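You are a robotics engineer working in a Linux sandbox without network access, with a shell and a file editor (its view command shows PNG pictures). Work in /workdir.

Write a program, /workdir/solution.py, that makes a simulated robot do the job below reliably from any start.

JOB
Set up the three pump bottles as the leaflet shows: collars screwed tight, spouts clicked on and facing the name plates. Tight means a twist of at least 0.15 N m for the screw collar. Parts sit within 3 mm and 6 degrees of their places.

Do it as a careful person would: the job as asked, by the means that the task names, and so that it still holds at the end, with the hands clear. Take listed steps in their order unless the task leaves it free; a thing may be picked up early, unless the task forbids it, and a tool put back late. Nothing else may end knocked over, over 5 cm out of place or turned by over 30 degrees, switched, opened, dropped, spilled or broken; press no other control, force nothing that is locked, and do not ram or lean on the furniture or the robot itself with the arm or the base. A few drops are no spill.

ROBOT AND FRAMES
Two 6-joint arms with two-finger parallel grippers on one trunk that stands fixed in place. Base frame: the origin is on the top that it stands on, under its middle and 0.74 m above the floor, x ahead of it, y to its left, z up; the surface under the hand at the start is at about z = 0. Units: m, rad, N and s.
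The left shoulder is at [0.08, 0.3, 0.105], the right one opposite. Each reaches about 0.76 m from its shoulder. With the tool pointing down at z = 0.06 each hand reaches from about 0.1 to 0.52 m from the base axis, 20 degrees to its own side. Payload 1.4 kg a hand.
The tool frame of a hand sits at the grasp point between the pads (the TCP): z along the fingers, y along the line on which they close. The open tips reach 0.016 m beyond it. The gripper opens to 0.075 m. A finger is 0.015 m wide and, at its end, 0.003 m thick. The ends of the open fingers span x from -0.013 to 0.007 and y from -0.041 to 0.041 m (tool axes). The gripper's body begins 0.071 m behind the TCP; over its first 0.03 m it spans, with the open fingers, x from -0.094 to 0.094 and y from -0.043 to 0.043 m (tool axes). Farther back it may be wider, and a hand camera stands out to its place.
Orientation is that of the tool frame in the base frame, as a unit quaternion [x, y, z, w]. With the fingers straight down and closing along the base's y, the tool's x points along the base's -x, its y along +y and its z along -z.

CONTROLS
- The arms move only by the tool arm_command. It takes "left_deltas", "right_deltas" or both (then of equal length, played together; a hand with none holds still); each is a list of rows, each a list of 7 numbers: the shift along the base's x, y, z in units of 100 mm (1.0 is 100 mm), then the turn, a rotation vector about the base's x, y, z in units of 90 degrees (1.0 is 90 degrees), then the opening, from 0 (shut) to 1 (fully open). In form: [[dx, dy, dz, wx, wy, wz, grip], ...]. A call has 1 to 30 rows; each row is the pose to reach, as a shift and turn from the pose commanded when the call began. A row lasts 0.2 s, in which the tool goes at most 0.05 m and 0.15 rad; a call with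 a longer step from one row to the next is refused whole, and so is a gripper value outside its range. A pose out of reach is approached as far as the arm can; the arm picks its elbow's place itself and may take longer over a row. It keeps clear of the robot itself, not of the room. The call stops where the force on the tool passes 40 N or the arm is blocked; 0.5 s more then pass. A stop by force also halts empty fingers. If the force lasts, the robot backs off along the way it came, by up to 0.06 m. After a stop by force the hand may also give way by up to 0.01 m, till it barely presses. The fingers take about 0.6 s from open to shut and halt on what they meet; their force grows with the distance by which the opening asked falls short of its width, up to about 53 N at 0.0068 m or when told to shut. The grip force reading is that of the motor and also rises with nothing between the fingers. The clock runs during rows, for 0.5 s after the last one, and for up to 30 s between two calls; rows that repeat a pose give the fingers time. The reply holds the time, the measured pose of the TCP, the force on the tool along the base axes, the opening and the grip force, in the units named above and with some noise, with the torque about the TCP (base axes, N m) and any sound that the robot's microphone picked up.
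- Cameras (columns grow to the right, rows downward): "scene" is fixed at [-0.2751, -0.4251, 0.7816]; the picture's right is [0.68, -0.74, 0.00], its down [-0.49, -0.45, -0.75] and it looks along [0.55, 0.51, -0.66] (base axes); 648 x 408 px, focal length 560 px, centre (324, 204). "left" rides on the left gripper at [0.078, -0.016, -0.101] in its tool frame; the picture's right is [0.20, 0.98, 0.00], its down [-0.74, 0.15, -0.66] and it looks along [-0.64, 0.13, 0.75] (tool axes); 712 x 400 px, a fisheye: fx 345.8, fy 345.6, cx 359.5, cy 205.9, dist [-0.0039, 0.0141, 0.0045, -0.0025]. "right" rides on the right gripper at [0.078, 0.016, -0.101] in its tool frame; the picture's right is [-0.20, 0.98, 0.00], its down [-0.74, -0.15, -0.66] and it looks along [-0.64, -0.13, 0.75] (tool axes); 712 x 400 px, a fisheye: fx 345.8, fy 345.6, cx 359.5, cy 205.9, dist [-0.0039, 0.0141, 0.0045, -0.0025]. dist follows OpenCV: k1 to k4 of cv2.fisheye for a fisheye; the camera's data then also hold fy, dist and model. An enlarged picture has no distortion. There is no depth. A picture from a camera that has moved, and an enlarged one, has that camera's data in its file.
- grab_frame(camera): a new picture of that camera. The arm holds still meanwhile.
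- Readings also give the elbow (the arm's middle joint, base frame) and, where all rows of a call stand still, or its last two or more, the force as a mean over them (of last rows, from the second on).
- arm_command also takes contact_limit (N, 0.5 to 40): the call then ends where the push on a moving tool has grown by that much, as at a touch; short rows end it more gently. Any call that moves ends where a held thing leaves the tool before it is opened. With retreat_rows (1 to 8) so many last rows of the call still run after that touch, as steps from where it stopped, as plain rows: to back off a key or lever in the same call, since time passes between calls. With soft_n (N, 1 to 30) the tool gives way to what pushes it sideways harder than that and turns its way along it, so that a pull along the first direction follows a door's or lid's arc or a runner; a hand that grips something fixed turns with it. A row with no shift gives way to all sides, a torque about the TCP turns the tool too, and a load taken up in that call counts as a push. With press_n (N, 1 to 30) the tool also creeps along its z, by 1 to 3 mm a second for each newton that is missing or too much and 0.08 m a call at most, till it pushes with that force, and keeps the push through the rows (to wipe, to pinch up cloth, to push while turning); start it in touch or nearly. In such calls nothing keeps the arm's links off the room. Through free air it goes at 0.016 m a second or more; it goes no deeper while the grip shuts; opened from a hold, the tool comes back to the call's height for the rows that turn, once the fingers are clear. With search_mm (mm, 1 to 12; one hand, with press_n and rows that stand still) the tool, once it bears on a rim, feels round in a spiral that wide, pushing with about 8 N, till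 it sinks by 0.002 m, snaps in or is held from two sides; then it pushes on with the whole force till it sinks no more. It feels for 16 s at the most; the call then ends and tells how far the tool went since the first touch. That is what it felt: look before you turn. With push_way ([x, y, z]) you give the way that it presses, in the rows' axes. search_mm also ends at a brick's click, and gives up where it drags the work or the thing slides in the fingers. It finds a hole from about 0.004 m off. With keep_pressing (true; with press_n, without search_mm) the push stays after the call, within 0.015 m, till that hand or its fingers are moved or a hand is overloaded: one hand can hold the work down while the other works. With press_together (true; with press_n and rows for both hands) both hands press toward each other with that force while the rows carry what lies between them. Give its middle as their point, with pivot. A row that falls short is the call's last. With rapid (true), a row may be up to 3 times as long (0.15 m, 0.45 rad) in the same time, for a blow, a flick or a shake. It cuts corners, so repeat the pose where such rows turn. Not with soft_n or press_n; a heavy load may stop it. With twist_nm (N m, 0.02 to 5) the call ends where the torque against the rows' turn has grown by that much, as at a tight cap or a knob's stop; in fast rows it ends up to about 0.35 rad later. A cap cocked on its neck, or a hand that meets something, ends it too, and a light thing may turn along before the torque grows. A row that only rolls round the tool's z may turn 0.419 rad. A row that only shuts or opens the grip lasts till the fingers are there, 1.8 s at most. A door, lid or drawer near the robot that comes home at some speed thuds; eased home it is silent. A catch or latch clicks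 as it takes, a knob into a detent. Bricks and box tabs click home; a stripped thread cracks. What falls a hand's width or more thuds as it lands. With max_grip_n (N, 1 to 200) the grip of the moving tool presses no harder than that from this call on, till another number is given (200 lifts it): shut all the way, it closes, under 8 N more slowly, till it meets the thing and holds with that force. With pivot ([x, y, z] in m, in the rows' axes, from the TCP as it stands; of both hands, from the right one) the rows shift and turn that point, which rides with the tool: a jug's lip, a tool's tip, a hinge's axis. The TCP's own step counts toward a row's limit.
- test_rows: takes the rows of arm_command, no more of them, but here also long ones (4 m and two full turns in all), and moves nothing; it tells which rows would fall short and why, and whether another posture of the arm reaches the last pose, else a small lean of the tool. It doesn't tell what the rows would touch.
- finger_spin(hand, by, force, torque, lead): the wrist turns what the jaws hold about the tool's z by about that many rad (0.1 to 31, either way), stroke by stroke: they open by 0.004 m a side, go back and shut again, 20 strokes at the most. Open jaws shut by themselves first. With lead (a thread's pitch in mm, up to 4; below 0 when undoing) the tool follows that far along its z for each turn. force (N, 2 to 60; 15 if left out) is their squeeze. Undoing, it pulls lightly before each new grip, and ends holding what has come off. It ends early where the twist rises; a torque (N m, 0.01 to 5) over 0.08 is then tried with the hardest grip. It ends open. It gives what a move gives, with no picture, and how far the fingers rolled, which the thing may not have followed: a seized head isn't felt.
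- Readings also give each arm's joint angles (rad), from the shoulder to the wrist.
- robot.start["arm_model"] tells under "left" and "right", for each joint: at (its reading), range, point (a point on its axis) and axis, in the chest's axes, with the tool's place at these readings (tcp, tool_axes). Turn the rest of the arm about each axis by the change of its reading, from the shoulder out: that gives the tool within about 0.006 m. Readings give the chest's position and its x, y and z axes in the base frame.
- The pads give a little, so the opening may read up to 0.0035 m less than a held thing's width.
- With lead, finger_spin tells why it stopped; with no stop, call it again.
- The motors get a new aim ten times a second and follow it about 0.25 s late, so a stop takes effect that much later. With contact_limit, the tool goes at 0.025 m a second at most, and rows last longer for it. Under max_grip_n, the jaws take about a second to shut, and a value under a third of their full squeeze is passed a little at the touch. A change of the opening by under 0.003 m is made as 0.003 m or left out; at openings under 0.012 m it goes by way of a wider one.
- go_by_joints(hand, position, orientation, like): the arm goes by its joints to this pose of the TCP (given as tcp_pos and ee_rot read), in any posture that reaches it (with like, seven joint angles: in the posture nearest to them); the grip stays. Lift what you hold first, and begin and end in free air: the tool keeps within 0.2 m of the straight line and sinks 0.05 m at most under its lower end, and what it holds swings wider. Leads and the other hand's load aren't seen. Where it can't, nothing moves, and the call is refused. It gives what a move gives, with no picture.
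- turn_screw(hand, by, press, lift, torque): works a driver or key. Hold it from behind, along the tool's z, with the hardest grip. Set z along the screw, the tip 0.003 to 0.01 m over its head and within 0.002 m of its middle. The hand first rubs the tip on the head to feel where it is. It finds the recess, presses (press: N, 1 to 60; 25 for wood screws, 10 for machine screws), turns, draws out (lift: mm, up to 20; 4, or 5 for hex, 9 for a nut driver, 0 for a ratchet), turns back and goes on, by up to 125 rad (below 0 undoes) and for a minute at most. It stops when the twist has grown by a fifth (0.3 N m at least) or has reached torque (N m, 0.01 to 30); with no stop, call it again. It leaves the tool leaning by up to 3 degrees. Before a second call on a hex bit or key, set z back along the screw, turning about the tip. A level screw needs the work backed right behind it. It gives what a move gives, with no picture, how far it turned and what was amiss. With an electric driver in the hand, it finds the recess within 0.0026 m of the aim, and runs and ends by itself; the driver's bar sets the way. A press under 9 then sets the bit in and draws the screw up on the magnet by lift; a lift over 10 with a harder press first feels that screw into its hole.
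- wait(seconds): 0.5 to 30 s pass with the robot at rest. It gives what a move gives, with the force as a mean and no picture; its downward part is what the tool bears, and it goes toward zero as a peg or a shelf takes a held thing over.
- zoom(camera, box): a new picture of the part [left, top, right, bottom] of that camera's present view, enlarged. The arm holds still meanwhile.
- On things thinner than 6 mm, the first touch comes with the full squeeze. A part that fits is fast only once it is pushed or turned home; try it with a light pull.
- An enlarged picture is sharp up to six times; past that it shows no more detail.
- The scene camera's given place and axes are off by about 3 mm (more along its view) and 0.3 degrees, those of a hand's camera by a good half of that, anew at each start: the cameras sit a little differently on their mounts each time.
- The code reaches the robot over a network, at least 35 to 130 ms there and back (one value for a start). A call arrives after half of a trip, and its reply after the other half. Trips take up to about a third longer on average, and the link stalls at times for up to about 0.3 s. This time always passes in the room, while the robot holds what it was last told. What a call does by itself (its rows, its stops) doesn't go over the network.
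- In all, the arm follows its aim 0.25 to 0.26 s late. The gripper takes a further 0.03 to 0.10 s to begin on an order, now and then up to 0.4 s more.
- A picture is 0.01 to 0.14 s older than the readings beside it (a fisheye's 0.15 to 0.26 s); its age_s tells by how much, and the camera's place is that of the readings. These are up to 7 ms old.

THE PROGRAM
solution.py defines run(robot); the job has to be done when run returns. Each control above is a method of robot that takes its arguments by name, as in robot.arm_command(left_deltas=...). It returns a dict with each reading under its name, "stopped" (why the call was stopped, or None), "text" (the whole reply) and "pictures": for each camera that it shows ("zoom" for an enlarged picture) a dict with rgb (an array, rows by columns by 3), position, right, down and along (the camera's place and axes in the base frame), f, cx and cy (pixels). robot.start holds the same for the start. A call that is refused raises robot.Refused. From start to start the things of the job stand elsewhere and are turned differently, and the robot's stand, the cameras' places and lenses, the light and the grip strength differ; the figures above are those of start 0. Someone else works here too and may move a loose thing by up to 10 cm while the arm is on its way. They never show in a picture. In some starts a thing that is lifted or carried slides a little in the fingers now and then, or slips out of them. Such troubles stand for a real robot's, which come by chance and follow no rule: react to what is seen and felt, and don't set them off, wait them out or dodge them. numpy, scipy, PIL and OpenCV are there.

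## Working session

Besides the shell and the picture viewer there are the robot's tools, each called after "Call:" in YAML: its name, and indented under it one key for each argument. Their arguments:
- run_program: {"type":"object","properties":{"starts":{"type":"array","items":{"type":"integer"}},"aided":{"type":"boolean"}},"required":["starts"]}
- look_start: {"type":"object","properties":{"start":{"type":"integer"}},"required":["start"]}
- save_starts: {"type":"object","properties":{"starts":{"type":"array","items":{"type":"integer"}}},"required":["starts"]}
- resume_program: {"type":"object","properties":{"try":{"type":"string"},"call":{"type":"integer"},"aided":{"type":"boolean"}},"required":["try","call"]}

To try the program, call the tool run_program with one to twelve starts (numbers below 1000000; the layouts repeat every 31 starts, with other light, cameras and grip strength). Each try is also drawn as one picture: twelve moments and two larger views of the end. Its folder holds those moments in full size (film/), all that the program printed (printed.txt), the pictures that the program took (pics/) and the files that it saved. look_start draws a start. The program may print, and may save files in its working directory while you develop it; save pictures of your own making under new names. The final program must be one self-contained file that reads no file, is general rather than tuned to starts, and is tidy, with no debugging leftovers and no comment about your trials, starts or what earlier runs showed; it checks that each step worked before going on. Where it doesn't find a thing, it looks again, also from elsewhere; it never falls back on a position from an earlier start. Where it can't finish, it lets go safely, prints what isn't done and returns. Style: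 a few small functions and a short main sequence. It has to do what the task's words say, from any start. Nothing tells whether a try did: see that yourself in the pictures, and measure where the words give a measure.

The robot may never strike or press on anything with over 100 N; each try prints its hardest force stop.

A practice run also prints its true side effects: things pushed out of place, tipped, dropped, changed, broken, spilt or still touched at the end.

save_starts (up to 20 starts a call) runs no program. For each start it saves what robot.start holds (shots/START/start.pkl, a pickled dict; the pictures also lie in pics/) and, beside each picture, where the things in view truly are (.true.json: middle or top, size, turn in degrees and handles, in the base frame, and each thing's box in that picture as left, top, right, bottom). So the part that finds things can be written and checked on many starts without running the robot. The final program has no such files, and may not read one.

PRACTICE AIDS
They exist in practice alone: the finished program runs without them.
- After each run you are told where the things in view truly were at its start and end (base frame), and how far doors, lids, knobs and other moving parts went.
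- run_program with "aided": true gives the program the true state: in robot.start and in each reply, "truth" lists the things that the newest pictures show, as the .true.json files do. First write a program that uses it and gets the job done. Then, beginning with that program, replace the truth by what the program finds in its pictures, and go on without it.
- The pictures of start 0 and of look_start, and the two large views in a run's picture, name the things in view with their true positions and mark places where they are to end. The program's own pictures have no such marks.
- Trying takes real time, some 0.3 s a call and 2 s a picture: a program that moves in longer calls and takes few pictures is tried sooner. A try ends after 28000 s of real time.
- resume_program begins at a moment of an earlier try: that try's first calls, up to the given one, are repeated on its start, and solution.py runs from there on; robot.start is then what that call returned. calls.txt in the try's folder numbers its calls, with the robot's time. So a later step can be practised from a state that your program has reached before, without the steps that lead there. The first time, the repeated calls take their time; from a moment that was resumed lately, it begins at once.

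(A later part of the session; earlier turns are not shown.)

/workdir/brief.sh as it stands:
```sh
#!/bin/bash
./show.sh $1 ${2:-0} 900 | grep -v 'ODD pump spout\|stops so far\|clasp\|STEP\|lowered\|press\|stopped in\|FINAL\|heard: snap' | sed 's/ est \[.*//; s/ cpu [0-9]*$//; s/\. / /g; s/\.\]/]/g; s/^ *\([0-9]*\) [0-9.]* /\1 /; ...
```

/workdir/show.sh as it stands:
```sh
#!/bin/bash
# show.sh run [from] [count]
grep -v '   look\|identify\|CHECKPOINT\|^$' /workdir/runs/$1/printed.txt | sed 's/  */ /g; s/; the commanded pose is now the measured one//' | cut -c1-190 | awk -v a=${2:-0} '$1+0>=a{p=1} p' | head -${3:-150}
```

```bash
cd /workdir; for s in 1 3 5 11 14 18; do echo == $s; ./brief.sh 040_start$s | grep -v 'lined\|entered\|RETRACED\|merit 0.[0-5]\|RECOVER\|EXAMINE' | awk '/merit/{if(p)next; p=1; print; next}{p=0; print}' | awk '/DROPPED pump/{c=1} c{n++} n<=12' | grep -v "left the tool" | cut -c1-110; done
```

```text
== 1
44 PICK bottle [93 69 -0] right tilt 10
66 SITS bottle [1 -0.5 -0 0.4 -0.2 -0.3] | [354 -116 60] foot 8 yaw -90 tilt 0
66 PICK bottle [357 -271 -0] right tilt 20
77 DROPPED bottle row 8 [369 -41 234]
 ODD blue square bottle [354 -272 95] foot 42 yaw -65 tilt 1 off 158
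 ODD blue square bottle [458 -31 25] foot 0 yaw -144 tilt 90 off 80
 merit 0.95 centre [460 -30 26] tilt 90 heading 40
100 FOUND | [458 -31 25] foot 0 yaw -144 tilt 90
100 STOPOVER [222.7 -347.3 24.5 -67.1 70.6 67.1] cost 1.8 3.9
100 PICK bottle [417 -63 28] right tilt 105
123 SITS bottle [0.5 1 0.3 0.3 -0.2 -0.3] | [221 -295 25] foot 0 yaw -93 tilt 90
123 PICK bottle [222 -347 24] right tilt 60
146 SITS bottle [-0.6 0 -0.2 0.1 -0.1 -0.5] | [353 35 60] foot 8 yaw 0 tilt 0
146 PICK bottle [457 -112 -0] right tilt 10
155 DROPPED bottle row 2 [438 -95 172]
 ODD cream square bottle [457 -114 96] foot 43 yaw -119 tilt 1 off 75
 ODD cream square bottle [503 -128 53] foot -2 yaw -107 tilt 44 off 147
 merit 0.83 centre [506 -128 54] tilt 44 heading -17
186 FOUND | [503 -128 53] foot -2 yaw -107 tilt 44
186 PICK bottle [472 -117 16] right tilt 75
233 SITS bottle [0.7 -0.2 -0.4 0.1 -0.5 -0.2] | [355 -41 60] foot 8 yaw -90 tilt 0
233 PICK pump [311 206 10] left tilt 30
 [247 arm_command] heard: thud
247 DROPPED pump row 7 [345 77 234]
 ODD white pump [307 205 170] foot 108 yaw 93 tilt 1 off 66
 ODD white pump [401 73 9] foot -12 yaw -111 tilt 84 off 140
 merit 0.79 centre [403 74 9] tilt 84 heading -23
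354 FOUND | [401 73 9] foot -12 yaw -111 tilt 84
354 PICK pump [345 95 4] right tilt 90
388 SITS pump [0.1 0.1 0.4 0 0.4 0.1] | [353 -41 86] foot 24 yaw -77 tilt 0
388 PICK pump [374 210 10] left tilt 30
400 DROPPED pump row 9 [352 44 230]
 ODD white pump [371 209 171] foot 109 yaw 93 tilt 1 off 64
== 3
45 PICK bottle [261 -408 -0] right tilt 0
72 SITS bottle [0.2 -0.3 0.7 0.1 -0.4 0.3] | [353 -216 60] foot 8 yaw 0 tilt 0
72 PICK bottle [401 -311 -0] right tilt 10
81 DROPPED bottle row 14 [346 -54 166]
 ODD blue square bottle [400 -306 93] foot 40 yaw -172 tilt 0 off 100
 ODD blue square bottle [481 -106 25] foot 0 yaw -89 tilt 90 off 108
 merit 0.87 centre [481 -109 25] tilt 90 heading 1
100 FOUND | [481 -106 25] foot 0 yaw -89 tilt 90
100 STOPOVER [223.4 -337 24.5 87.8 55.1 -87.8] cost 1.8 3.7
100 PICK bottle [429 -110 25] right tilt 105
125 SITS bottle [-0.2 0.3 0 0.2 0.3 0.4] | [201 -379 25] foot 0 yaw 154 tilt 90
125 PICK bottle [224 -337 25] right tilt 52
155 SITS bottle [-0.6 -0.4 -0.1 -0.3 0.3 -0.8] | [353 -65 60] foot 8 yaw -89 tilt 0
155 PICK bottle [446 -208 -0] right tilt 0
166 DROPPED bottle row 5 [368 -151 165]
 ODD cream square bottle [446 -205 94] foot 41 yaw 34 tilt 0 off 95
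 ODD cream square bottle [488 -141 25] foot 0 yaw -158 tilt 90 off 154
 merit 0.87 centre [486 -145 26] tilt 90 heading 22
184 FOUND | [488 -141 25] foot 0 yaw -158 tilt 90
184 STOPOVER [250 -340.8 24.5 92.8 50.3 -92.8] cost 1.6 4.1
184 PICK bottle [439 -166 27] right tilt 105
215 SITS bottle [-0.6 0.2 -0.3 0.3 0.2 -0.5] | [221 -381 25] foot 0 yaw 57 tilt 90
215 PICK bottle [250 -341 25] right tilt 52
246 SITS bottle [-0.6 -0.2 -0.1 -0.1 0.3 0.1] | [354 -140 60] foot 8 yaw 1 tilt 0
246 PICK pump [324 96 10] right tilt 30
 [257 arm_command] heard: thud, thud
257 DROPPED pump row 4 [372 -50 260]
 ODD white pump [323 99 172] foot 109 yaw 94 tilt 1 off 62
 ODD white pump [449 -58 9] foot -13 yaw -172 tilt 84 off 163
Trouble: found no pump
 ODD white pump [449 -58 9] foot -13 yaw -172 tilt 84 off 163
 merit 0.79 centre [448 -60 9] tilt 84 heading -74
525 FOUND | [449 -58 9] foot -13 yaw -172 tilt 84
525 PICK pump [431 -2 5] right tilt 52
552 SITS pump [-0.9 0.4 0.7 -0.1 -0.2 0 ] | [354 -216 86] foot 24 yaw -146 tilt 0
552 PICK pump [385 101 10] right tilt 36
 [561 arm_command] heard: thud
== 5
23 PICK bottle [458 -217 -0] right tilt 0
51 SITS bottle [0.1 -0.4 0.5 -0.1 -0 -0.5] | [353 -216 60] foot 8 yaw 90 tilt 0
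51 PICK bottle [469 -82 -0] right tilt 10
62 DROPPED bottle row 3 [433 -86 180]
 ODD cream square bottle [463 -86 94] foot 42 yaw -117 tilt 1 off 88
 ODD cream square bottle [514 -96 53] foot -2 yaw -91 tilt 44 off 198
 merit 0.74 centre [517 -92 56] tilt 44 heading -1
82 FOUND | [514 -96 53] foot -2 yaw -91 tilt 44
82 PICK bottle [480 -91 17] right tilt 75
111 SITS bottle [0.4 -0.5 -0.1 -0.2 -0.5 0.1] | [354 -141 60] foot 8 yaw -90 tilt 0
111 PICK bottle [165 -251 0] left tilt 47
124 DROPPED bottle row 1 [196 -221 158]
 ODD blue square bottle [162 -250 91] foot 39 yaw 66 tilt 1 off 100
128 PICK bottle [164 -248 0] left tilt 47
161 SITS bottle [0.1 -0.1 -0.2 -0.2 -0.4 0.3] | [353 -65 60] foot 8 yaw 90 tilt 0
161 PICK pump [348 157 11] left tilt 36
 [173 arm_command] heard: thud
173 DROPPED pump row 3 [369 59 228]
 ODD white pump [348 156 170] foot 108 yaw 87 tilt 1 off 62
 ODD white pump [376 24 16] foot -8 yaw -114 tilt 99 off 132
 merit 0.79 centre [376 25 17] tilt 99 heading -56
229 FOUND | [376 24 16] foot -8 yaw -114 tilt 99
229 STOPOVER [337.4 -312.1 11.2 106.7 34.6 -106.7] cost 3.7 4.0
229 PICK pump [344 79 25] right tilt 105
Trouble: the pump is not where it was
 ODD white pump [376 24 16] foot -8 yaw -114 tilt 99 off 30
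240 STOPOVER [224.3 -113 11.2 70.9 68.2 -70.9] cost 4.0 3.9
240 PICK pump [342 78 26] right tilt 105
== 11
37 PICK bottle [123 -135 -0] right tilt 10
62 SITS bottle [0.6 -0.8 -0.3 0.3 -0.2 -0.5] | [353 -215 60] foot 8 yaw -90 tilt 0
62 PICK bottle [292 -319 -0] right tilt 10
 [74 arm_command] heard: thud
74 DROPPED bottle row 10 [350 -139 162]
 ODD cream square bottle [288 -318 96] foot 44 yaw 149 tilt 1 off 121
 ODD cream square bottle [445 -78 25] foot 0 yaw 91 tilt 90 off 166
 merit 0.89 centre [447 -79 26] tilt 90 heading 2
97 FOUND | [445 -78 25] foot 0 yaw 91 tilt 90
97 STOPOVER [86.7 -87.6 24.5 19.3 88.5 -19.3] cost 1.3 4.1
97 PICK bottle [395 -81 25] right tilt 105
116 SITS bottle [-0.7 -0.1 -0.1 0.2 -0.4 0.1] | [132 -109 25] foot 0 yaw 65 tilt 90
116 PICK bottle [87 -88 25] right tilt 60
147 SITS bottle [0.1 0.8 -0 0.5 -0.4 2.2] | [354 -141 60] foot 8 yaw 91 tilt 0
147 PICK bottle [446 -387 -0] right tilt 10
 [159 arm_command] heard: thud
159 DROPPED bottle row 11 [410 -236 193]
 ODD blue square bottle [441 -387 93] foot 41 yaw 35 tilt 0 off 179
 ODD blue square bottle [456 -171 25] foot 0 yaw -129 tilt 90 off 105
 merit 0.86 centre [459 -172 25] tilt 90 heading 52
183 FOUND | [456 -171 25] foot 0 yaw -129 tilt 90
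183 STOPOVER [310.3 -300.1 24.5 90 53.1 -90 ] cost 2.5 3.8
183 PICK bottle [427 -213 23] right tilt 90
203 SITS bottle [0.8 0.1 0.6 -0.1 -0.2 1.2] | [284 -346 25] foot 0 yaw 61 tilt 90
203 PICK bottle [310 -301 24] right tilt 52
233 SITS bottle [-0.8 0.7 -0.1 -0.2 0.5 -0.4] | [353 -64 60] foot 8 yaw 1 tilt 0
233 PICK pump [342 107 10] right tilt 36
245 DROPPED pump row 8 [349 -210 238]
 ODD white pump [339 106 172] foot 109 yaw 104 tilt 1 off 65
 ODD white pump [387 -171 41] foot 20 yaw -121 tilt 82 off 293
Trouble: found no pump
 ODD white pump [387 -171 41] foot 20 yaw -121 tilt 82 off 294
 merit 0.70 centre [389 -171 41] tilt 81 heading -168
523 FOUND | [387 -171 41] foot 20 yaw -121 tilt 82
523 STOPOVER [342.2 106.9 10.1 0.1 -0 14.2] cost inf 3.2
Trouble: the pump is out of reach
 ODD white pump [387 -171 41] foot 20 yaw -121 tilt 82 off 31
525 STOPOVER [342.2 106.9 10.1 0.1 -0 14.2] cost inf 3.2
== 14
30 PICK bottle [151 166 -0] left tilt 10
 ODD blue square bottle [168 166 52] foot 0 yaw -61 tilt 0 off 11
 ODD white pump [414 337 72] foot 10 yaw 87 tilt 0 off 11
 ODD blue name plate [348 268 24] foot 8 yaw -93 tilt 0 off 10
 ODD cream square bottle [190 -125 52] foot 0 yaw 135 tilt 0 off 8
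 ODD white pump [352 340 72] foot 10 yaw 87 tilt 0 off 10
 ODD cream name plate [287 271 24] foot 8 yaw -93 tilt 0 off 11
 ODD red square bottle [165 51 52] foot 0 yaw -91 tilt 0 off 9
 ODD white pump [290 343 72] foot 10 yaw 87 tilt 0 off 10
 ODD red name plate [410 265 24] foot 8 yaw -93 tilt 0 off 10
 ODD screw collar [231 90 8] foot 0 yaw 113 tilt 0 off 9
 ODD screw collar [131 -43 8] foot 0 yaw 118 tilt 0 off 8
 ODD screw collar [478 91 8] foot 0 yaw -161 tilt 0 off 10
46 PICK bottle [157 164 1] left tilt 10
73 SITS bottle [-0.8 0.7 -0.1 0 -0.2 -0.3] | [353 136 60] foot 8 yaw -90 tilt 0
73 PICK bottle [156 50 -0] left tilt 20
84 DROPPED bottle row 11 [314 -2 168]
 ODD blue square bottle [353 136 60] foot 8 yaw -90 tilt 0 off 9
 ODD white pump [414 337 72] foot 10 yaw 87 tilt 0 off 10
 ODD blue name plate [348 268 24] foot 8 yaw -93 tilt 0 off 10
 ODD white pump [352 340 72] foot 10 yaw 87 tilt 0 off 10
 ODD cream name plate [287 271 24] foot 8 yaw -93 tilt 0 off 10
 ODD red square bottle [165 54 96] foot 44 yaw -91 tilt 0 off 180
 ODD white pump [290 343 72] foot 10 yaw 87 tilt 0 off 10
 ODD red name plate [410 265 24] foot 8 yaw -93 tilt 0 off 10
 ODD screw collar [231 90 8] foot 0 yaw 113 tilt 0 off 9
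 ODD screw collar [131 -43 8] foot 0 yaw 118 tilt 0 off 8
 ODD screw collar [478 91 8] foot 0 yaw -161 tilt 0 off 9
 ODD bottle caddy [340 60 17] foot 0 yaw -90 tilt 0 off 9
 ODD blue square bottle [353 136 60] foot 8 yaw -90 tilt 0 off 9
 ODD white pump [414 337 72] foot 10 yaw 87 tilt 0 off 10
 ODD blue name plate [348 268 24] foot 8 yaw -93 tilt 0 off 10
 ODD white pump [352 340 72] foot 10 yaw 87 tilt 0 off 10
 ODD cream name plate [287 271 24] foot 8 yaw -93 tilt 0 off 10
 ODD red square bottle [174 -40 27] foot 0 yaw -159 tilt 88 off 86
 ODD white pump [290 343 72] foot 10 yaw 87 tilt 0 off 10
 ODD red name plate [410 265 24] foot 8 yaw -93 tilt 0 off 10
 ODD screw collar [231 90 8] foot 0 yaw 113 tilt 0 off 9
 ODD screw collar [123 -52 8] foot 0 yaw 100 tilt 0 off 8
 ODD screw collar [478 91 8] foot 0 yaw -161 tilt 0 off 9
 merit 0.88 centre [166 -39 27] tilt 88 heading -159
106 FOUND | [174 -40 27] foot 0 yaw -159 tilt 88
106 STOPOVER [173.1 203.1 24.5 83.7 58.7 -83.7] cost 3.1 4.2
106 PICK bottle [216 -19 27] left tilt 120
123 SITS bottle [0.7 -0.4 0.5 -0 -0.4 0.9] | [164 153 25] foot 0 yaw 69 tilt 90
123 PICK bottle [173 203 24] left tilt 60
154 SITS bottle [-0.2 -0.4 -0 -0.2 -0 0.1] | [353 -16 60] foot 8 yaw 0 tilt 0
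154 PICK bottle [182 -124 -0] left tilt 20
163 DROPPED bottle row 6 [317 45 216]
 ODD blue square bottle [353 136 60] foot 8 yaw -90 tilt 0 off 9
 ODD white pump [414 337 72] foot 10 yaw 87 tilt 0 off 11
 ODD blue name plate [348 268 24] foot 8 yaw -93 tilt 0 off 10
 ODD cream square bottle [189 -125 97] foot 45 yaw 135 tilt 0 off 193
 ODD white pump [352 340 72] foot 10 yaw 87 tilt 0 off 10
 ODD cream name plate [287 271 24] foot 8 yaw -93 tilt 0 off 10
 ODD white pump [290 343 72] foot 10 yaw 87 tilt 0 off 11
 ODD red name plate [410 265 24] foot 8 yaw -93 tilt 0 off 10
 ODD screw collar [231 90 8] foot 0 yaw 113 tilt 0 off 9
 ODD screw collar [122 -52 8] foot 0 yaw 100 tilt 0 off 10
 ODD screw collar [478 91 8] foot 0 yaw -161 tilt 0 off 9
 ODD blue square bottle [353 136 60] foot 8 yaw -90 tilt 0 off 9
 ODD white pump [414 337 72] foot 10 yaw 87 tilt 0 off 11
 ODD blue name plate [348 268 24] foot 8 yaw -93 tilt 0 off 10
 ODD cream square bottle [144 35 25] foot 0 yaw 116 tilt 90 off 207
 ODD white pump [352 340 72] foot 10 yaw 87 tilt 0 off 11
 ODD cream name plate [287 271 24] foot 8 yaw -93 tilt 0 off 10
 ODD red square bottle [353 -16 60] foot 8 yaw 0 tilt 0 off 8
 ODD white pump [290 343 72] foot 10 yaw 87 tilt 0 off 11
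 ODD red name plate [410 265 24] foot 8 yaw -93 tilt 0 off 10
 ODD screw collar [218 166 8] foot 0 yaw 49 tilt 0 off 75
 ODD screw collar [122 -52 8] foot 0 yaw 100 tilt 0 off 10
 ODD screw collar [478 91 8] foot 0 yaw -161 tilt 0 off 9
 merit 0.85 centre [136 35 25] tilt 89 heading 111
189 FOUND | [144 35 25] foot 0 yaw 116 tilt 90
189 STOPOVER [183.6 -80.8 24.5 47.5 80.6 -47.5] cost 0.7 4.5
189 PICK bottle [154 -12 24] right tilt 90
207 SLID bottle [-0.8 -0 5.5 -0.1 17.7 1.9] | [216 -129 42] foot 0 yaw -66 tilt 111
209 SLID bottle [-0.2 0.1 1.4 0 15.8 -0 ] | [219 -125 43] foot 3 yaw -64 tilt 108
Trouble: out of reach
 ODD blue square bottle [353 136 60] foot 8 yaw -90 tilt 0 off 9
 ODD blue name plate [348 268 24] foot 8 yaw -93 tilt 0 off 9
 ODD cream square bottle [219 -125 43] foot 3 yaw -64 tilt 108 off 8
 ODD cream name plate [287 271 24] foot 8 yaw -93 tilt 0 off 10
 ODD red name plate [410 265 24] foot 8 yaw -93 tilt 0 off 10
 ODD screw collar [218 166 8] foot 0 yaw 49 tilt 0 off 75
 ODD screw collar [122 -52 8] foot 0 yaw 100 tilt 0 off 10
 ODD screw collar [478 91 8] foot 0 yaw -161 tilt 0 off 9
 ODD bottle caddy [340 60 17] foot 0 yaw -90 tilt 0 off 8
211 STOPOVER [177.5 -104.7 24.5 42.2 82.6 -42.2] cost 1.3 4.4
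221 SITS bottle [-1.8 1.2 -0.3 0.2 0.6 -0.3] | [218 -147 25] foot 0 yaw -55 tilt 90
221 PICK bottle [178 -104 26] right tilt 52
266 SITS bottle [-1.3 -0.5 0.2 0.1 0.3 -0.5] | [353 59 60] foot 8 yaw -180 tilt 0
266 PICK pump [280 345 11] left tilt 30
 [280 arm_command] heard: thud
280 DROPPED pump row 4 [351 212 236]
 ODD blue square bottle [353 136 60] foot 8 yaw -90 tilt 0 off 10
 ODD white pump [414 337 72] foot 10 yaw 87 tilt 0 off 11
 ODD blue name plate [349 268 24] foot 8 yaw -93 tilt 0 off 11
 ODD cream square bottle [353 59 60] foot 8 yaw -180 tilt 0 off 9
 ODD white pump [352 340 72] foot 10 yaw 87 tilt 0 off 11
 ODD cream name plate [287 271 24] foot 8 yaw -93 tilt 0 off 11
 ODD red square bottle [353 -16 60] foot 8 yaw 0 tilt 0 off 9
 ODD white pump [290 343 170] foot 108 yaw 87 tilt 1 off 51
 ODD red name plate [410 265 24] foot 8 yaw -93 tilt 0 off 10
 ODD screw collar [218 166 8] foot 0 yaw 49 tilt 0 off 75
== 18
25 PICK bottle [414 -274 0] right tilt 10
48 SITS bottle [-1.3 -0.6 0.5 -0.1 -0.5 -0.2] | [353 -41 60] foot 8 yaw -90 tilt 0
48 PICK bottle [276 -285 0] right tilt 20
57 DROPPED bottle row 6 [356 -137 205]
 ODD blue square bottle [271 -288 95] foot 43 yaw -75 tilt 0 off 237
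 ODD blue square bottle [425 -246 25] foot 0 yaw 126 tilt 90 off 186
 merit 0.89 centre [428 -243 25] tilt 90 heading -59
79 FOUND | [425 -246 25] foot 0 yaw 126 tilt 90
79 PICK bottle [400 -197 27] right tilt 75
108 SITS bottle [1.1 0.7 -0.2 0.1 -0.6 0.4] | [355 36 60] foot 8 yaw 0 tilt 0
108 PICK bottle [453 -63 -0] right tilt 20
125 PICK bottle [457 -65 1] right tilt 20
139 DROPPED bottle row 10 [385 -110 170]
 ODD red square bottle [456 -68 95] foot 42 yaw 109 tilt 1 off 91
 ODD red square bottle [493 -123 25] foot 0 yaw 2 tilt 90 off 163
 merit 0.86 centre [496 -120 26] tilt 90 heading -8
162 FOUND | [493 -123 25] foot 0 yaw 2 tilt 90
162 STOPOVER [189.6 -345.3 24.5 -59.8 74.9 59.8] cost 1.5 3.4
162 PICK bottle [444 -112 25] right tilt 105
185 SITS bottle [0.9 0.2 0.5 0.2 0 0.8] | [199 -297 25] foot 0 yaw 77 tilt 90
185 PICK bottle [190 -345 24] right tilt 60
212 SITS bottle [0.5 0.7 0.1 0.1 0 0.7] | [353 -116 60] foot 8 yaw -90 tilt 0
212 PICK pump [365 244 9] left tilt 30
 [224 arm_command] heard: thud, thud
224 DROPPED pump row 4 [370 157 226]
 ODD red square bottle [353 -116 60] foot 8 yaw -90 tilt 0 off 9
 ODD white pump [360 241 170] foot 108 yaw 90 tilt 1 off 66
 ODD cream name plate [356 166 24] foot 8 yaw -92 tilt 13 off 8
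 ODD red square bottle [353 -116 60] foot 8 yaw -90 tilt 0 off 9
 ODD white pump [385 89 9] foot -13 yaw -139 tilt 84 off 158
 merit 0.77 centre [388 91 8] tilt 83 heading -42
245 FOUND | [385 89 9] foot -13 yaw -139 tilt 84
245 STOPOVER [135 4.1 11.2 56.6 76.5 -56.6] cost 3.7 4.0
245 PICK pump [342 132 2] left tilt 105
292 SITS pump [-0.8 -0.4 0.1 -0.2 0 0.2] | [152 -59 8] foot -13 yaw -166 tilt 84
```

```bash
cd /workdir && ls && wc -l src/*.py && cat build.sh && cat x20.py && cat tail.py && cat dev.py
```

```text
__pycache__
arm1.pkl
ba.pkl
base1.py
brief.sh
build.sh
dev.py
e1.py
e2.py
e3.py
e4.py
ed.py
fall
fing.py
kin.py
lib.py
mm.py
mont.py
old
passive.py
pics
replay.py
runs
shots
show.sh
solution.py
src
start0
t_11.py
t_b4.py
t_big.py
t_body.py
t_body2.py
t_body3.py
t_cal.py
t_col.py
t_drop.py
t_dump.py
t_dumpfall.py
t_env.py
t_env2.py
t_env3.py
t_fake.py
t_fall.py
t_fr.py
t_fr2.py
t_hold.py
t_ik.py
t_k.py
t_k2.py
t_mask.py
t_model.py
t_model2.py
t_model3.py
t_model4.py
t_moved.py
t_nudge.py
t_nudge2.py
t_nudge3.py
t_p1.py
t_p2.py
t_p3.py
t_p4.py
t_p5.py
t_pl.py
t_plate.py
t_prof.py
t_r1.py
t_scan.py
t_slid.py
t_top.py
t_tw.py
t_v.py
t_x2.py
t_yaw.py
t_zoom.py
tail.py
vis0.py
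x1.py
x10.py
x11.py
x12.py
x13.py
x14.py
x15.py
x2.py
x20.py
x21.py
x22.py
x23.py
x3.py
x4.py
x5.py
x6.py
x7.py
x8.py
x9.py
xr.py
   93 src/a_geometry.py
  206 src/b_shapes.py
   96 src/c_belief.py
  184 src/d_vision.py
  158 src/e_arm.py
  214 src/f_world.py
  211 src/g_motion.py
  309 src/h_task.py
  155 src/i_job.py
 1626 total
#!/bin/bash
# build.sh experiment.py : dev build
cd /workdir; cat src/[a-z]_*.py dev.py "$@" tail.py > solution.py; python3 -m py_compile solution.py && wc -l solution.py
_job = run
Job = Dev
def run(robot):
    try: _job(Spy(robot))
    except Exception:
        traceback.print_exc(file=sys.stdout); pickle.dump(Spy.log, open('log.pkl', 'wb'))
    print('-' + ' ' * 3000 + '-')
_run = run
def run(robot):
    watchdog()
    try: _run(robot)
    finally: faulthandler.cancel_dump_traceback_later()
# ---- dev harness
import pickle, time, traceback, os, faulthandler, sys
T_BEGIN = time.time()
def watchdog(seconds=150):
    sys.stdout.flush(); faulthandler.dump_traceback_later(seconds, exit=True, file=sys.__stderr__)
    if time.time() - T_BEGIN > 5400: raise SystemExit('dev time limit')
np.set_printoptions(precision=2, suppress=True, linewidth=200)
U6 = np.array([MM] * 3 + [DEG] * 3)
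class Spy:
    first, log, twists = True, [], []
    def __init__(s, robot): s.r, s.start, s.Refused, s.n, s.truth, s.t = robot, robot.start, robot.Refused, 0, [], 0
    def __getattr__(s, name):
        def call(**k):
            watchdog(1500 if s.first else 300); s.first = False; s.n += 1; r = getattr(s.r, name)(**k); watchdog(); s.t = r.get('time', s.t)
            if r.get('pictures') and 'truth' in r: s.truth = r['truth']
            if 'twist_nm' in k: h = 'left' if 'left_deltas' in k else 'right'; s.twisted = r[h + '_ft_torque'][2], r[h + '_gripper_force']; s.twists.append(s.twisted[0])
            s.log.append((s.n, name, k, {a: b for a, b in r.items() if a not in ('pictures', 'text')}))
            extra = [l for l in r['text'].split('\n') if not l.startswith(('time', 'stops so far', 'left_', 'right_', 'chest', 'left joints allow', 'right joints allow'))]
            if extra and name not in ('zoom', 'grab_frame'): print(f'   [{s.n} {name}]', ' | '.join(extra)[:400])
            return r
        return call
_init = Trouble.__init__
def _trace(s, *a): Trouble.where = [f'{f.name}:{f.lineno}' for f in traceback.extract_stack()][-9:-1:2]; _init(s, *a)
Trouble.__init__ = _trace; Trouble.where = None
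class Dev(Job):
    notes = []
    def say(s, *a):
        print(f'{s.robot.n:4d} {s.robot.t:6.1f}', *[(x / U6).round(1) if isinstance(x, np.ndarray) and x.shape == (6,) else x for x in a])
    def note(s, picture, thing, T, J, slack, fit):
        if fit: s.notes.append((thing, fit, slack is not None))
    def look(s, arm=None, point=None, radius=.07, slacks={}):
        s.notes.clear(); T0 = arm.pose() if arm else None
        held = arm and arm.held; H0 = held and held.seen_from(arm)() @ held.shape.centre
        p = super().look(arm, point, radius, slacks)
        if held:
            d = twist(inv(H0) @ held.seen_from(arm)() @ held.shape.centre)
            if norm(d[:3]) > .003 or norm(d[3:]) > 4 * DEG: s.say('  SLID', held.name, d, s.truly(held))
        print(f'{s.robot.n:4d}   look', arm.name[0] if arm else 's', 'w' if point is None else 'z', (twist(inv(T0) @ arm.pose()) / U6).round(1) if arm else '',
              ' '.join(f"{'~' * wide}{t.name[:2]}{f.agreement*100:.0f}{'' if p.found.get(t) else '?' if p.found.get(t) is None else '!'}" for t, f, wide in s.notes))
        s.overlay(p); return p
    def overlay(s, p):
        I = p.data['rgb'][..., ::-1].copy()
        for th in (p.arm.fingers if p.arm else []) + s.known():
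            T = inv(p.pose()) @ th.pose()
            if not p.inside(apply(T, th.shape.edges[::7, :3])).any(): continue
            s.block_view(p, th); E, _ = p.visible(th.shape, T, 150)
            for u in (p.outline(E, T)[0] if len(E) else []): cv2.circle(I, tuple(int(x) for x in (u * 8).round()), 6, (0, 255, 0), -1, cv2.LINE_AA, 3)
        cv2.imwrite(f'o{s.robot.n:04d}.jpg', I)
    def identify(s, arm, point):
        n = len(s.lost()); before = s.lost(); super().identify(arm, point)
        s.say('identify', (point / MM).round(), [t.name for t in before if t.rest is not None])
    def pick(s, arm, thing, g):
        s.say('PICK', thing.name, (thing.pose()[:3, 3] / MM).round(), arm.name, 'tilt', round(np.arccos(-g[2, 2].clip(-1, 1)) / DEG), 'cpu', round(time.process_time()))
        super().pick(arm, thing, g)
    def clasp(s, arm, thing, grasp, force):
        try: super().clasp(arm, thing, grasp, force)
        finally: s.say('  clasp', twist(inv(thing.pose() @ grasp) @ arm.pose()), f'w {arm.width / MM:.1f}')
    def line_up(s, arm, seat, rim, tolerance, offset):
        super().line_up(arm, seat, rim, tolerance, offset); s.say('  lined', offset / MM, twist(inv(seat.pose(rim)) @ arm.held.pose()), s.truly(arm.held))
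    def enter(s, arm, seat, rim, depth, play):
        try: super().enter(arm, seat, rim, depth, play)
        finally: s.say('  entered', twist(inv(seat.pose(rim)) @ arm.held.pose()), s.truly(arm.held))
    def lower(s, arm, seat):
        try: super().lower(arm, seat)
        finally: s.say('  lowered', twist(inv(seat.pose()) @ arm.held.pose()), s.felt(arm))
    def press(s, arm, push):
        super().press(arm, push); s.say('  press', push, s.felt(arm))
    def release(s, arm, seat):
        thing = arm.held
        try: super().release(arm, seat)
        finally:
            if thing.known(): s.say('  SITS', thing.name, twist(inv(seat.pose()) @ thing.pose()), s.truly(thing))
    def stroke(s, arm, collar, grasp, span):
        s.robot.twists = []; t = super().stroke(arm, collar, grasp, span)
        s.say('  stroke', arm.name[0], round(span / DEG), t, 'Tz', np.array(s.robot.twists), f'left {(collar.rest[2, 3] - SCREWED) / PITCH / DEG:.0f} gap {(collar.seen_from(collar.parent)()[2, 3] - SCREWED) / MM:.1f} grip {s.robot.twisted[1]:.0f}', s.truly(collar)); return t
    def truly(s, th):
        c = th.middle()
        ts = [t for t in s.robot.truth if th.name.split()[-1] in t['name']]
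        if not ts: return ''
        t = min(ts, key=lambda t: norm(np.array(t['centre']) - c))
        return f"| TRUE {(np.array(t['centre']) / MM).round()} foot {t['foot_top_z'][0] * 1e3:.0f} yaw {t['yaw']:.0f} tilt {t['tilt']} est {(c / MM).round()[:2]}"
    def insist(s, step, *a):
        s.say('STEP', step.__name__); r = super().insist(step, *a); s.save(str(s.robot.n)); return r
    def recover(s, missing):
        s.say('  RECOVER', Trouble.where); s.odd(); super().recover(missing)
    def lean(s, plate, seat):
        r = super().lean(plate, seat); s.say('  LEAN', round(r / MM, 1), twist(inv(seat.rest) @ plate.rest), s.truly(plate)); return r
    def retrace(s, thing):
        super().retrace(thing); s.say('  RETRACED', thing.name, thing.known()); s.odd()
    def report(s):
        super().report(); s.finish()
    def odd(s):
        for t in s.robot.truth:
            ths = [th for th in s.known() if th.name.split()[-1].replace('tray', 'caddy') == t['name'].split()[-1] and th is not s.leaflet and th is not s.rack]
            if not ths: continue
            c = np.array(t['centre']); d = min(norm(th.middle()[:2] - c[:2]) for th in ths)
            if d > (.025 if 'spout' in t['name'] else .008) or t['tilt'] > 12: print('       ODD', t['name'], (c / MM).round(), f"foot {t['foot_top_z'][0] * 1e3:.0f} yaw {t['yaw']:.0f} tilt {t['tilt']} off {d * 1e3:.0f}")
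    def compare(s, names=''):
        for t in s.robot.truth:
            c = np.array(t['centre'])
            th = min(s.known(), key=lambda th: norm(th.pose()[:2, 3] - c[:2]) + .05 * (th.name.split()[-1] not in t['name']))
            if th.name.split()[-1] in t['name'] and names in t['name'] and (c[2] > .03 or names not in ('spout', 'collar')): print('      true', t['name'], (c / MM).round(), t['foot_top_z'], 'yaw', t['yaw'], 'tilt', t['tilt'], '| est', twist(th.pose()) / U6)
    def save(s, name):
        r, s.robot = s.robot, None; frames = [None] + s.things + s.arms
        st = dict(home=s.home, seated={(next(i for i, t in enumerate(s.things) if t.shape is k[0]), k[1]): s.things.index(v) for k, v in s.seated.items()}, tight=s.tight, start=r.start, x=s.belief.x, P=s.belief.P, white={k: l.white for k, l in s.lenses.items()},
                  things=[(next(i for i, f in enumerate(frames) if f is t.parent), t.rest, t.tints) for t in s.things],
                  arms=[(a.q, a.command, a.adrift, a.opening, a.width, a.read_pose, next(i for i, f in enumerate(frames) if f is a.held), [f.rest for f in a.fingers]) for a in s.arms])
        s.robot = r; pickle.dump(st, open(f'ck_{name}.pkl', 'wb')); s.say('CHECKPOINT', name)
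    @classmethod
    def load(cls, robot, path, n=0):
        st = pickle.load(open(path, 'rb')); spy = Spy(robot); spy.start = st['start']; spy.n = n; s = cls(spy); frames = [None] + s.things + s.arms
        s.belief.x, s.belief.P = st['x'], st['P']
        for k, w in st['white'].items(): s.lenses[k].white = w
        for t, (i, rest, tints) in zip(s.things, st['things']): t.parent, t.rest, t.tints = frames[i], rest, tints
        for a, (a.q, a.command, a.adrift, a.opening, a.width, a.read_pose, i, fr) in zip(s.arms, st['arms']):
            a.held = frames[i]
            for f, r in zip(a.fingers, fr): f.rest = r
        s.home, s.tight = st.get('home', s.tray.pose()), st.get('tight', [])
        s.seated = {(s.things[i].shape, c): s.things[v] for (i, c), v in st['seated'].items()}; return s
    def felt(s, arm):
        r = s.reply; w = np.r_[r.get(arm.name + '_mean force', r[arm.name + '_ft_force']), r[arm.name + '_ft_torque']]
        return f"lag {((arm.command - arm.q) / DEG).round(1)} F {w[:3].round()} w {arm.width / MM:.1f}"
    def finish(s):
        s.robot.grab_frame(camera='scene'); pickle.dump(s.robot.log, open('log.pkl', 'wb'))
        for t in s.robot.truth:
            if any(k in t['name'] for k in ('bottle', 'pump', 'collar', 'plate')): print('FINAL', t['name'], (np.array(t['centre']) / MM).round(), f"foot {t['foot_top_z'][0] * 1e3:.0f} yaw {t['yaw']:.0f} tilt {t['tilt']}")
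        s.say('END', 'cpu', round(time.process_time()), 'real', round(time.time() - T_BEGIN))
_rec = World.reconcile
def _reconcile(shots, shape, T):
    m, T2 = _rec(shots, shape, T); Dev.recs.append((m, T2, shape)); return m, T2
Dev.recs = []; Dev.reconcile = staticmethod(_reconcile)
def _examine(s, thing, point):
    s.recs.clear(); s.say('EXAMINE', thing.name, (point / MM).round()); Job_.examine(s, thing, point)
    for m, T, sh in sorted(s.recs, key=lambda r: -r[0])[:4]: print(f'      merit {m:.2f} centre', (apply(T, np.array([[0, 0, .052 if sh.width > .04 else .062]]))[0] / MM).round(), 'tilt', round(np.arccos(T[2, 2].clip(-1, 1)) / DEG), 'heading', round(np.arctan2(T[1, 2], T[0, 2]) / DEG))
    if thing.known(): s.say('  FOUND', s.truly(thing))
def _stopover(s, thing, seat):
    t = time.process_time(); r = Job_.stopover(s, thing, seat); s.say('STOPOVER', twist(r.pose()), 'cost', round(s.plan(thing, r)[0], 1), round(s.plan(thing, seat, r)[0], 1), 'cpu', round(time.process_time() - t)); return r
Job_ = Dev.__mro__[1]; Dev.examine, Dev.stopover = _examine, _stopover
```

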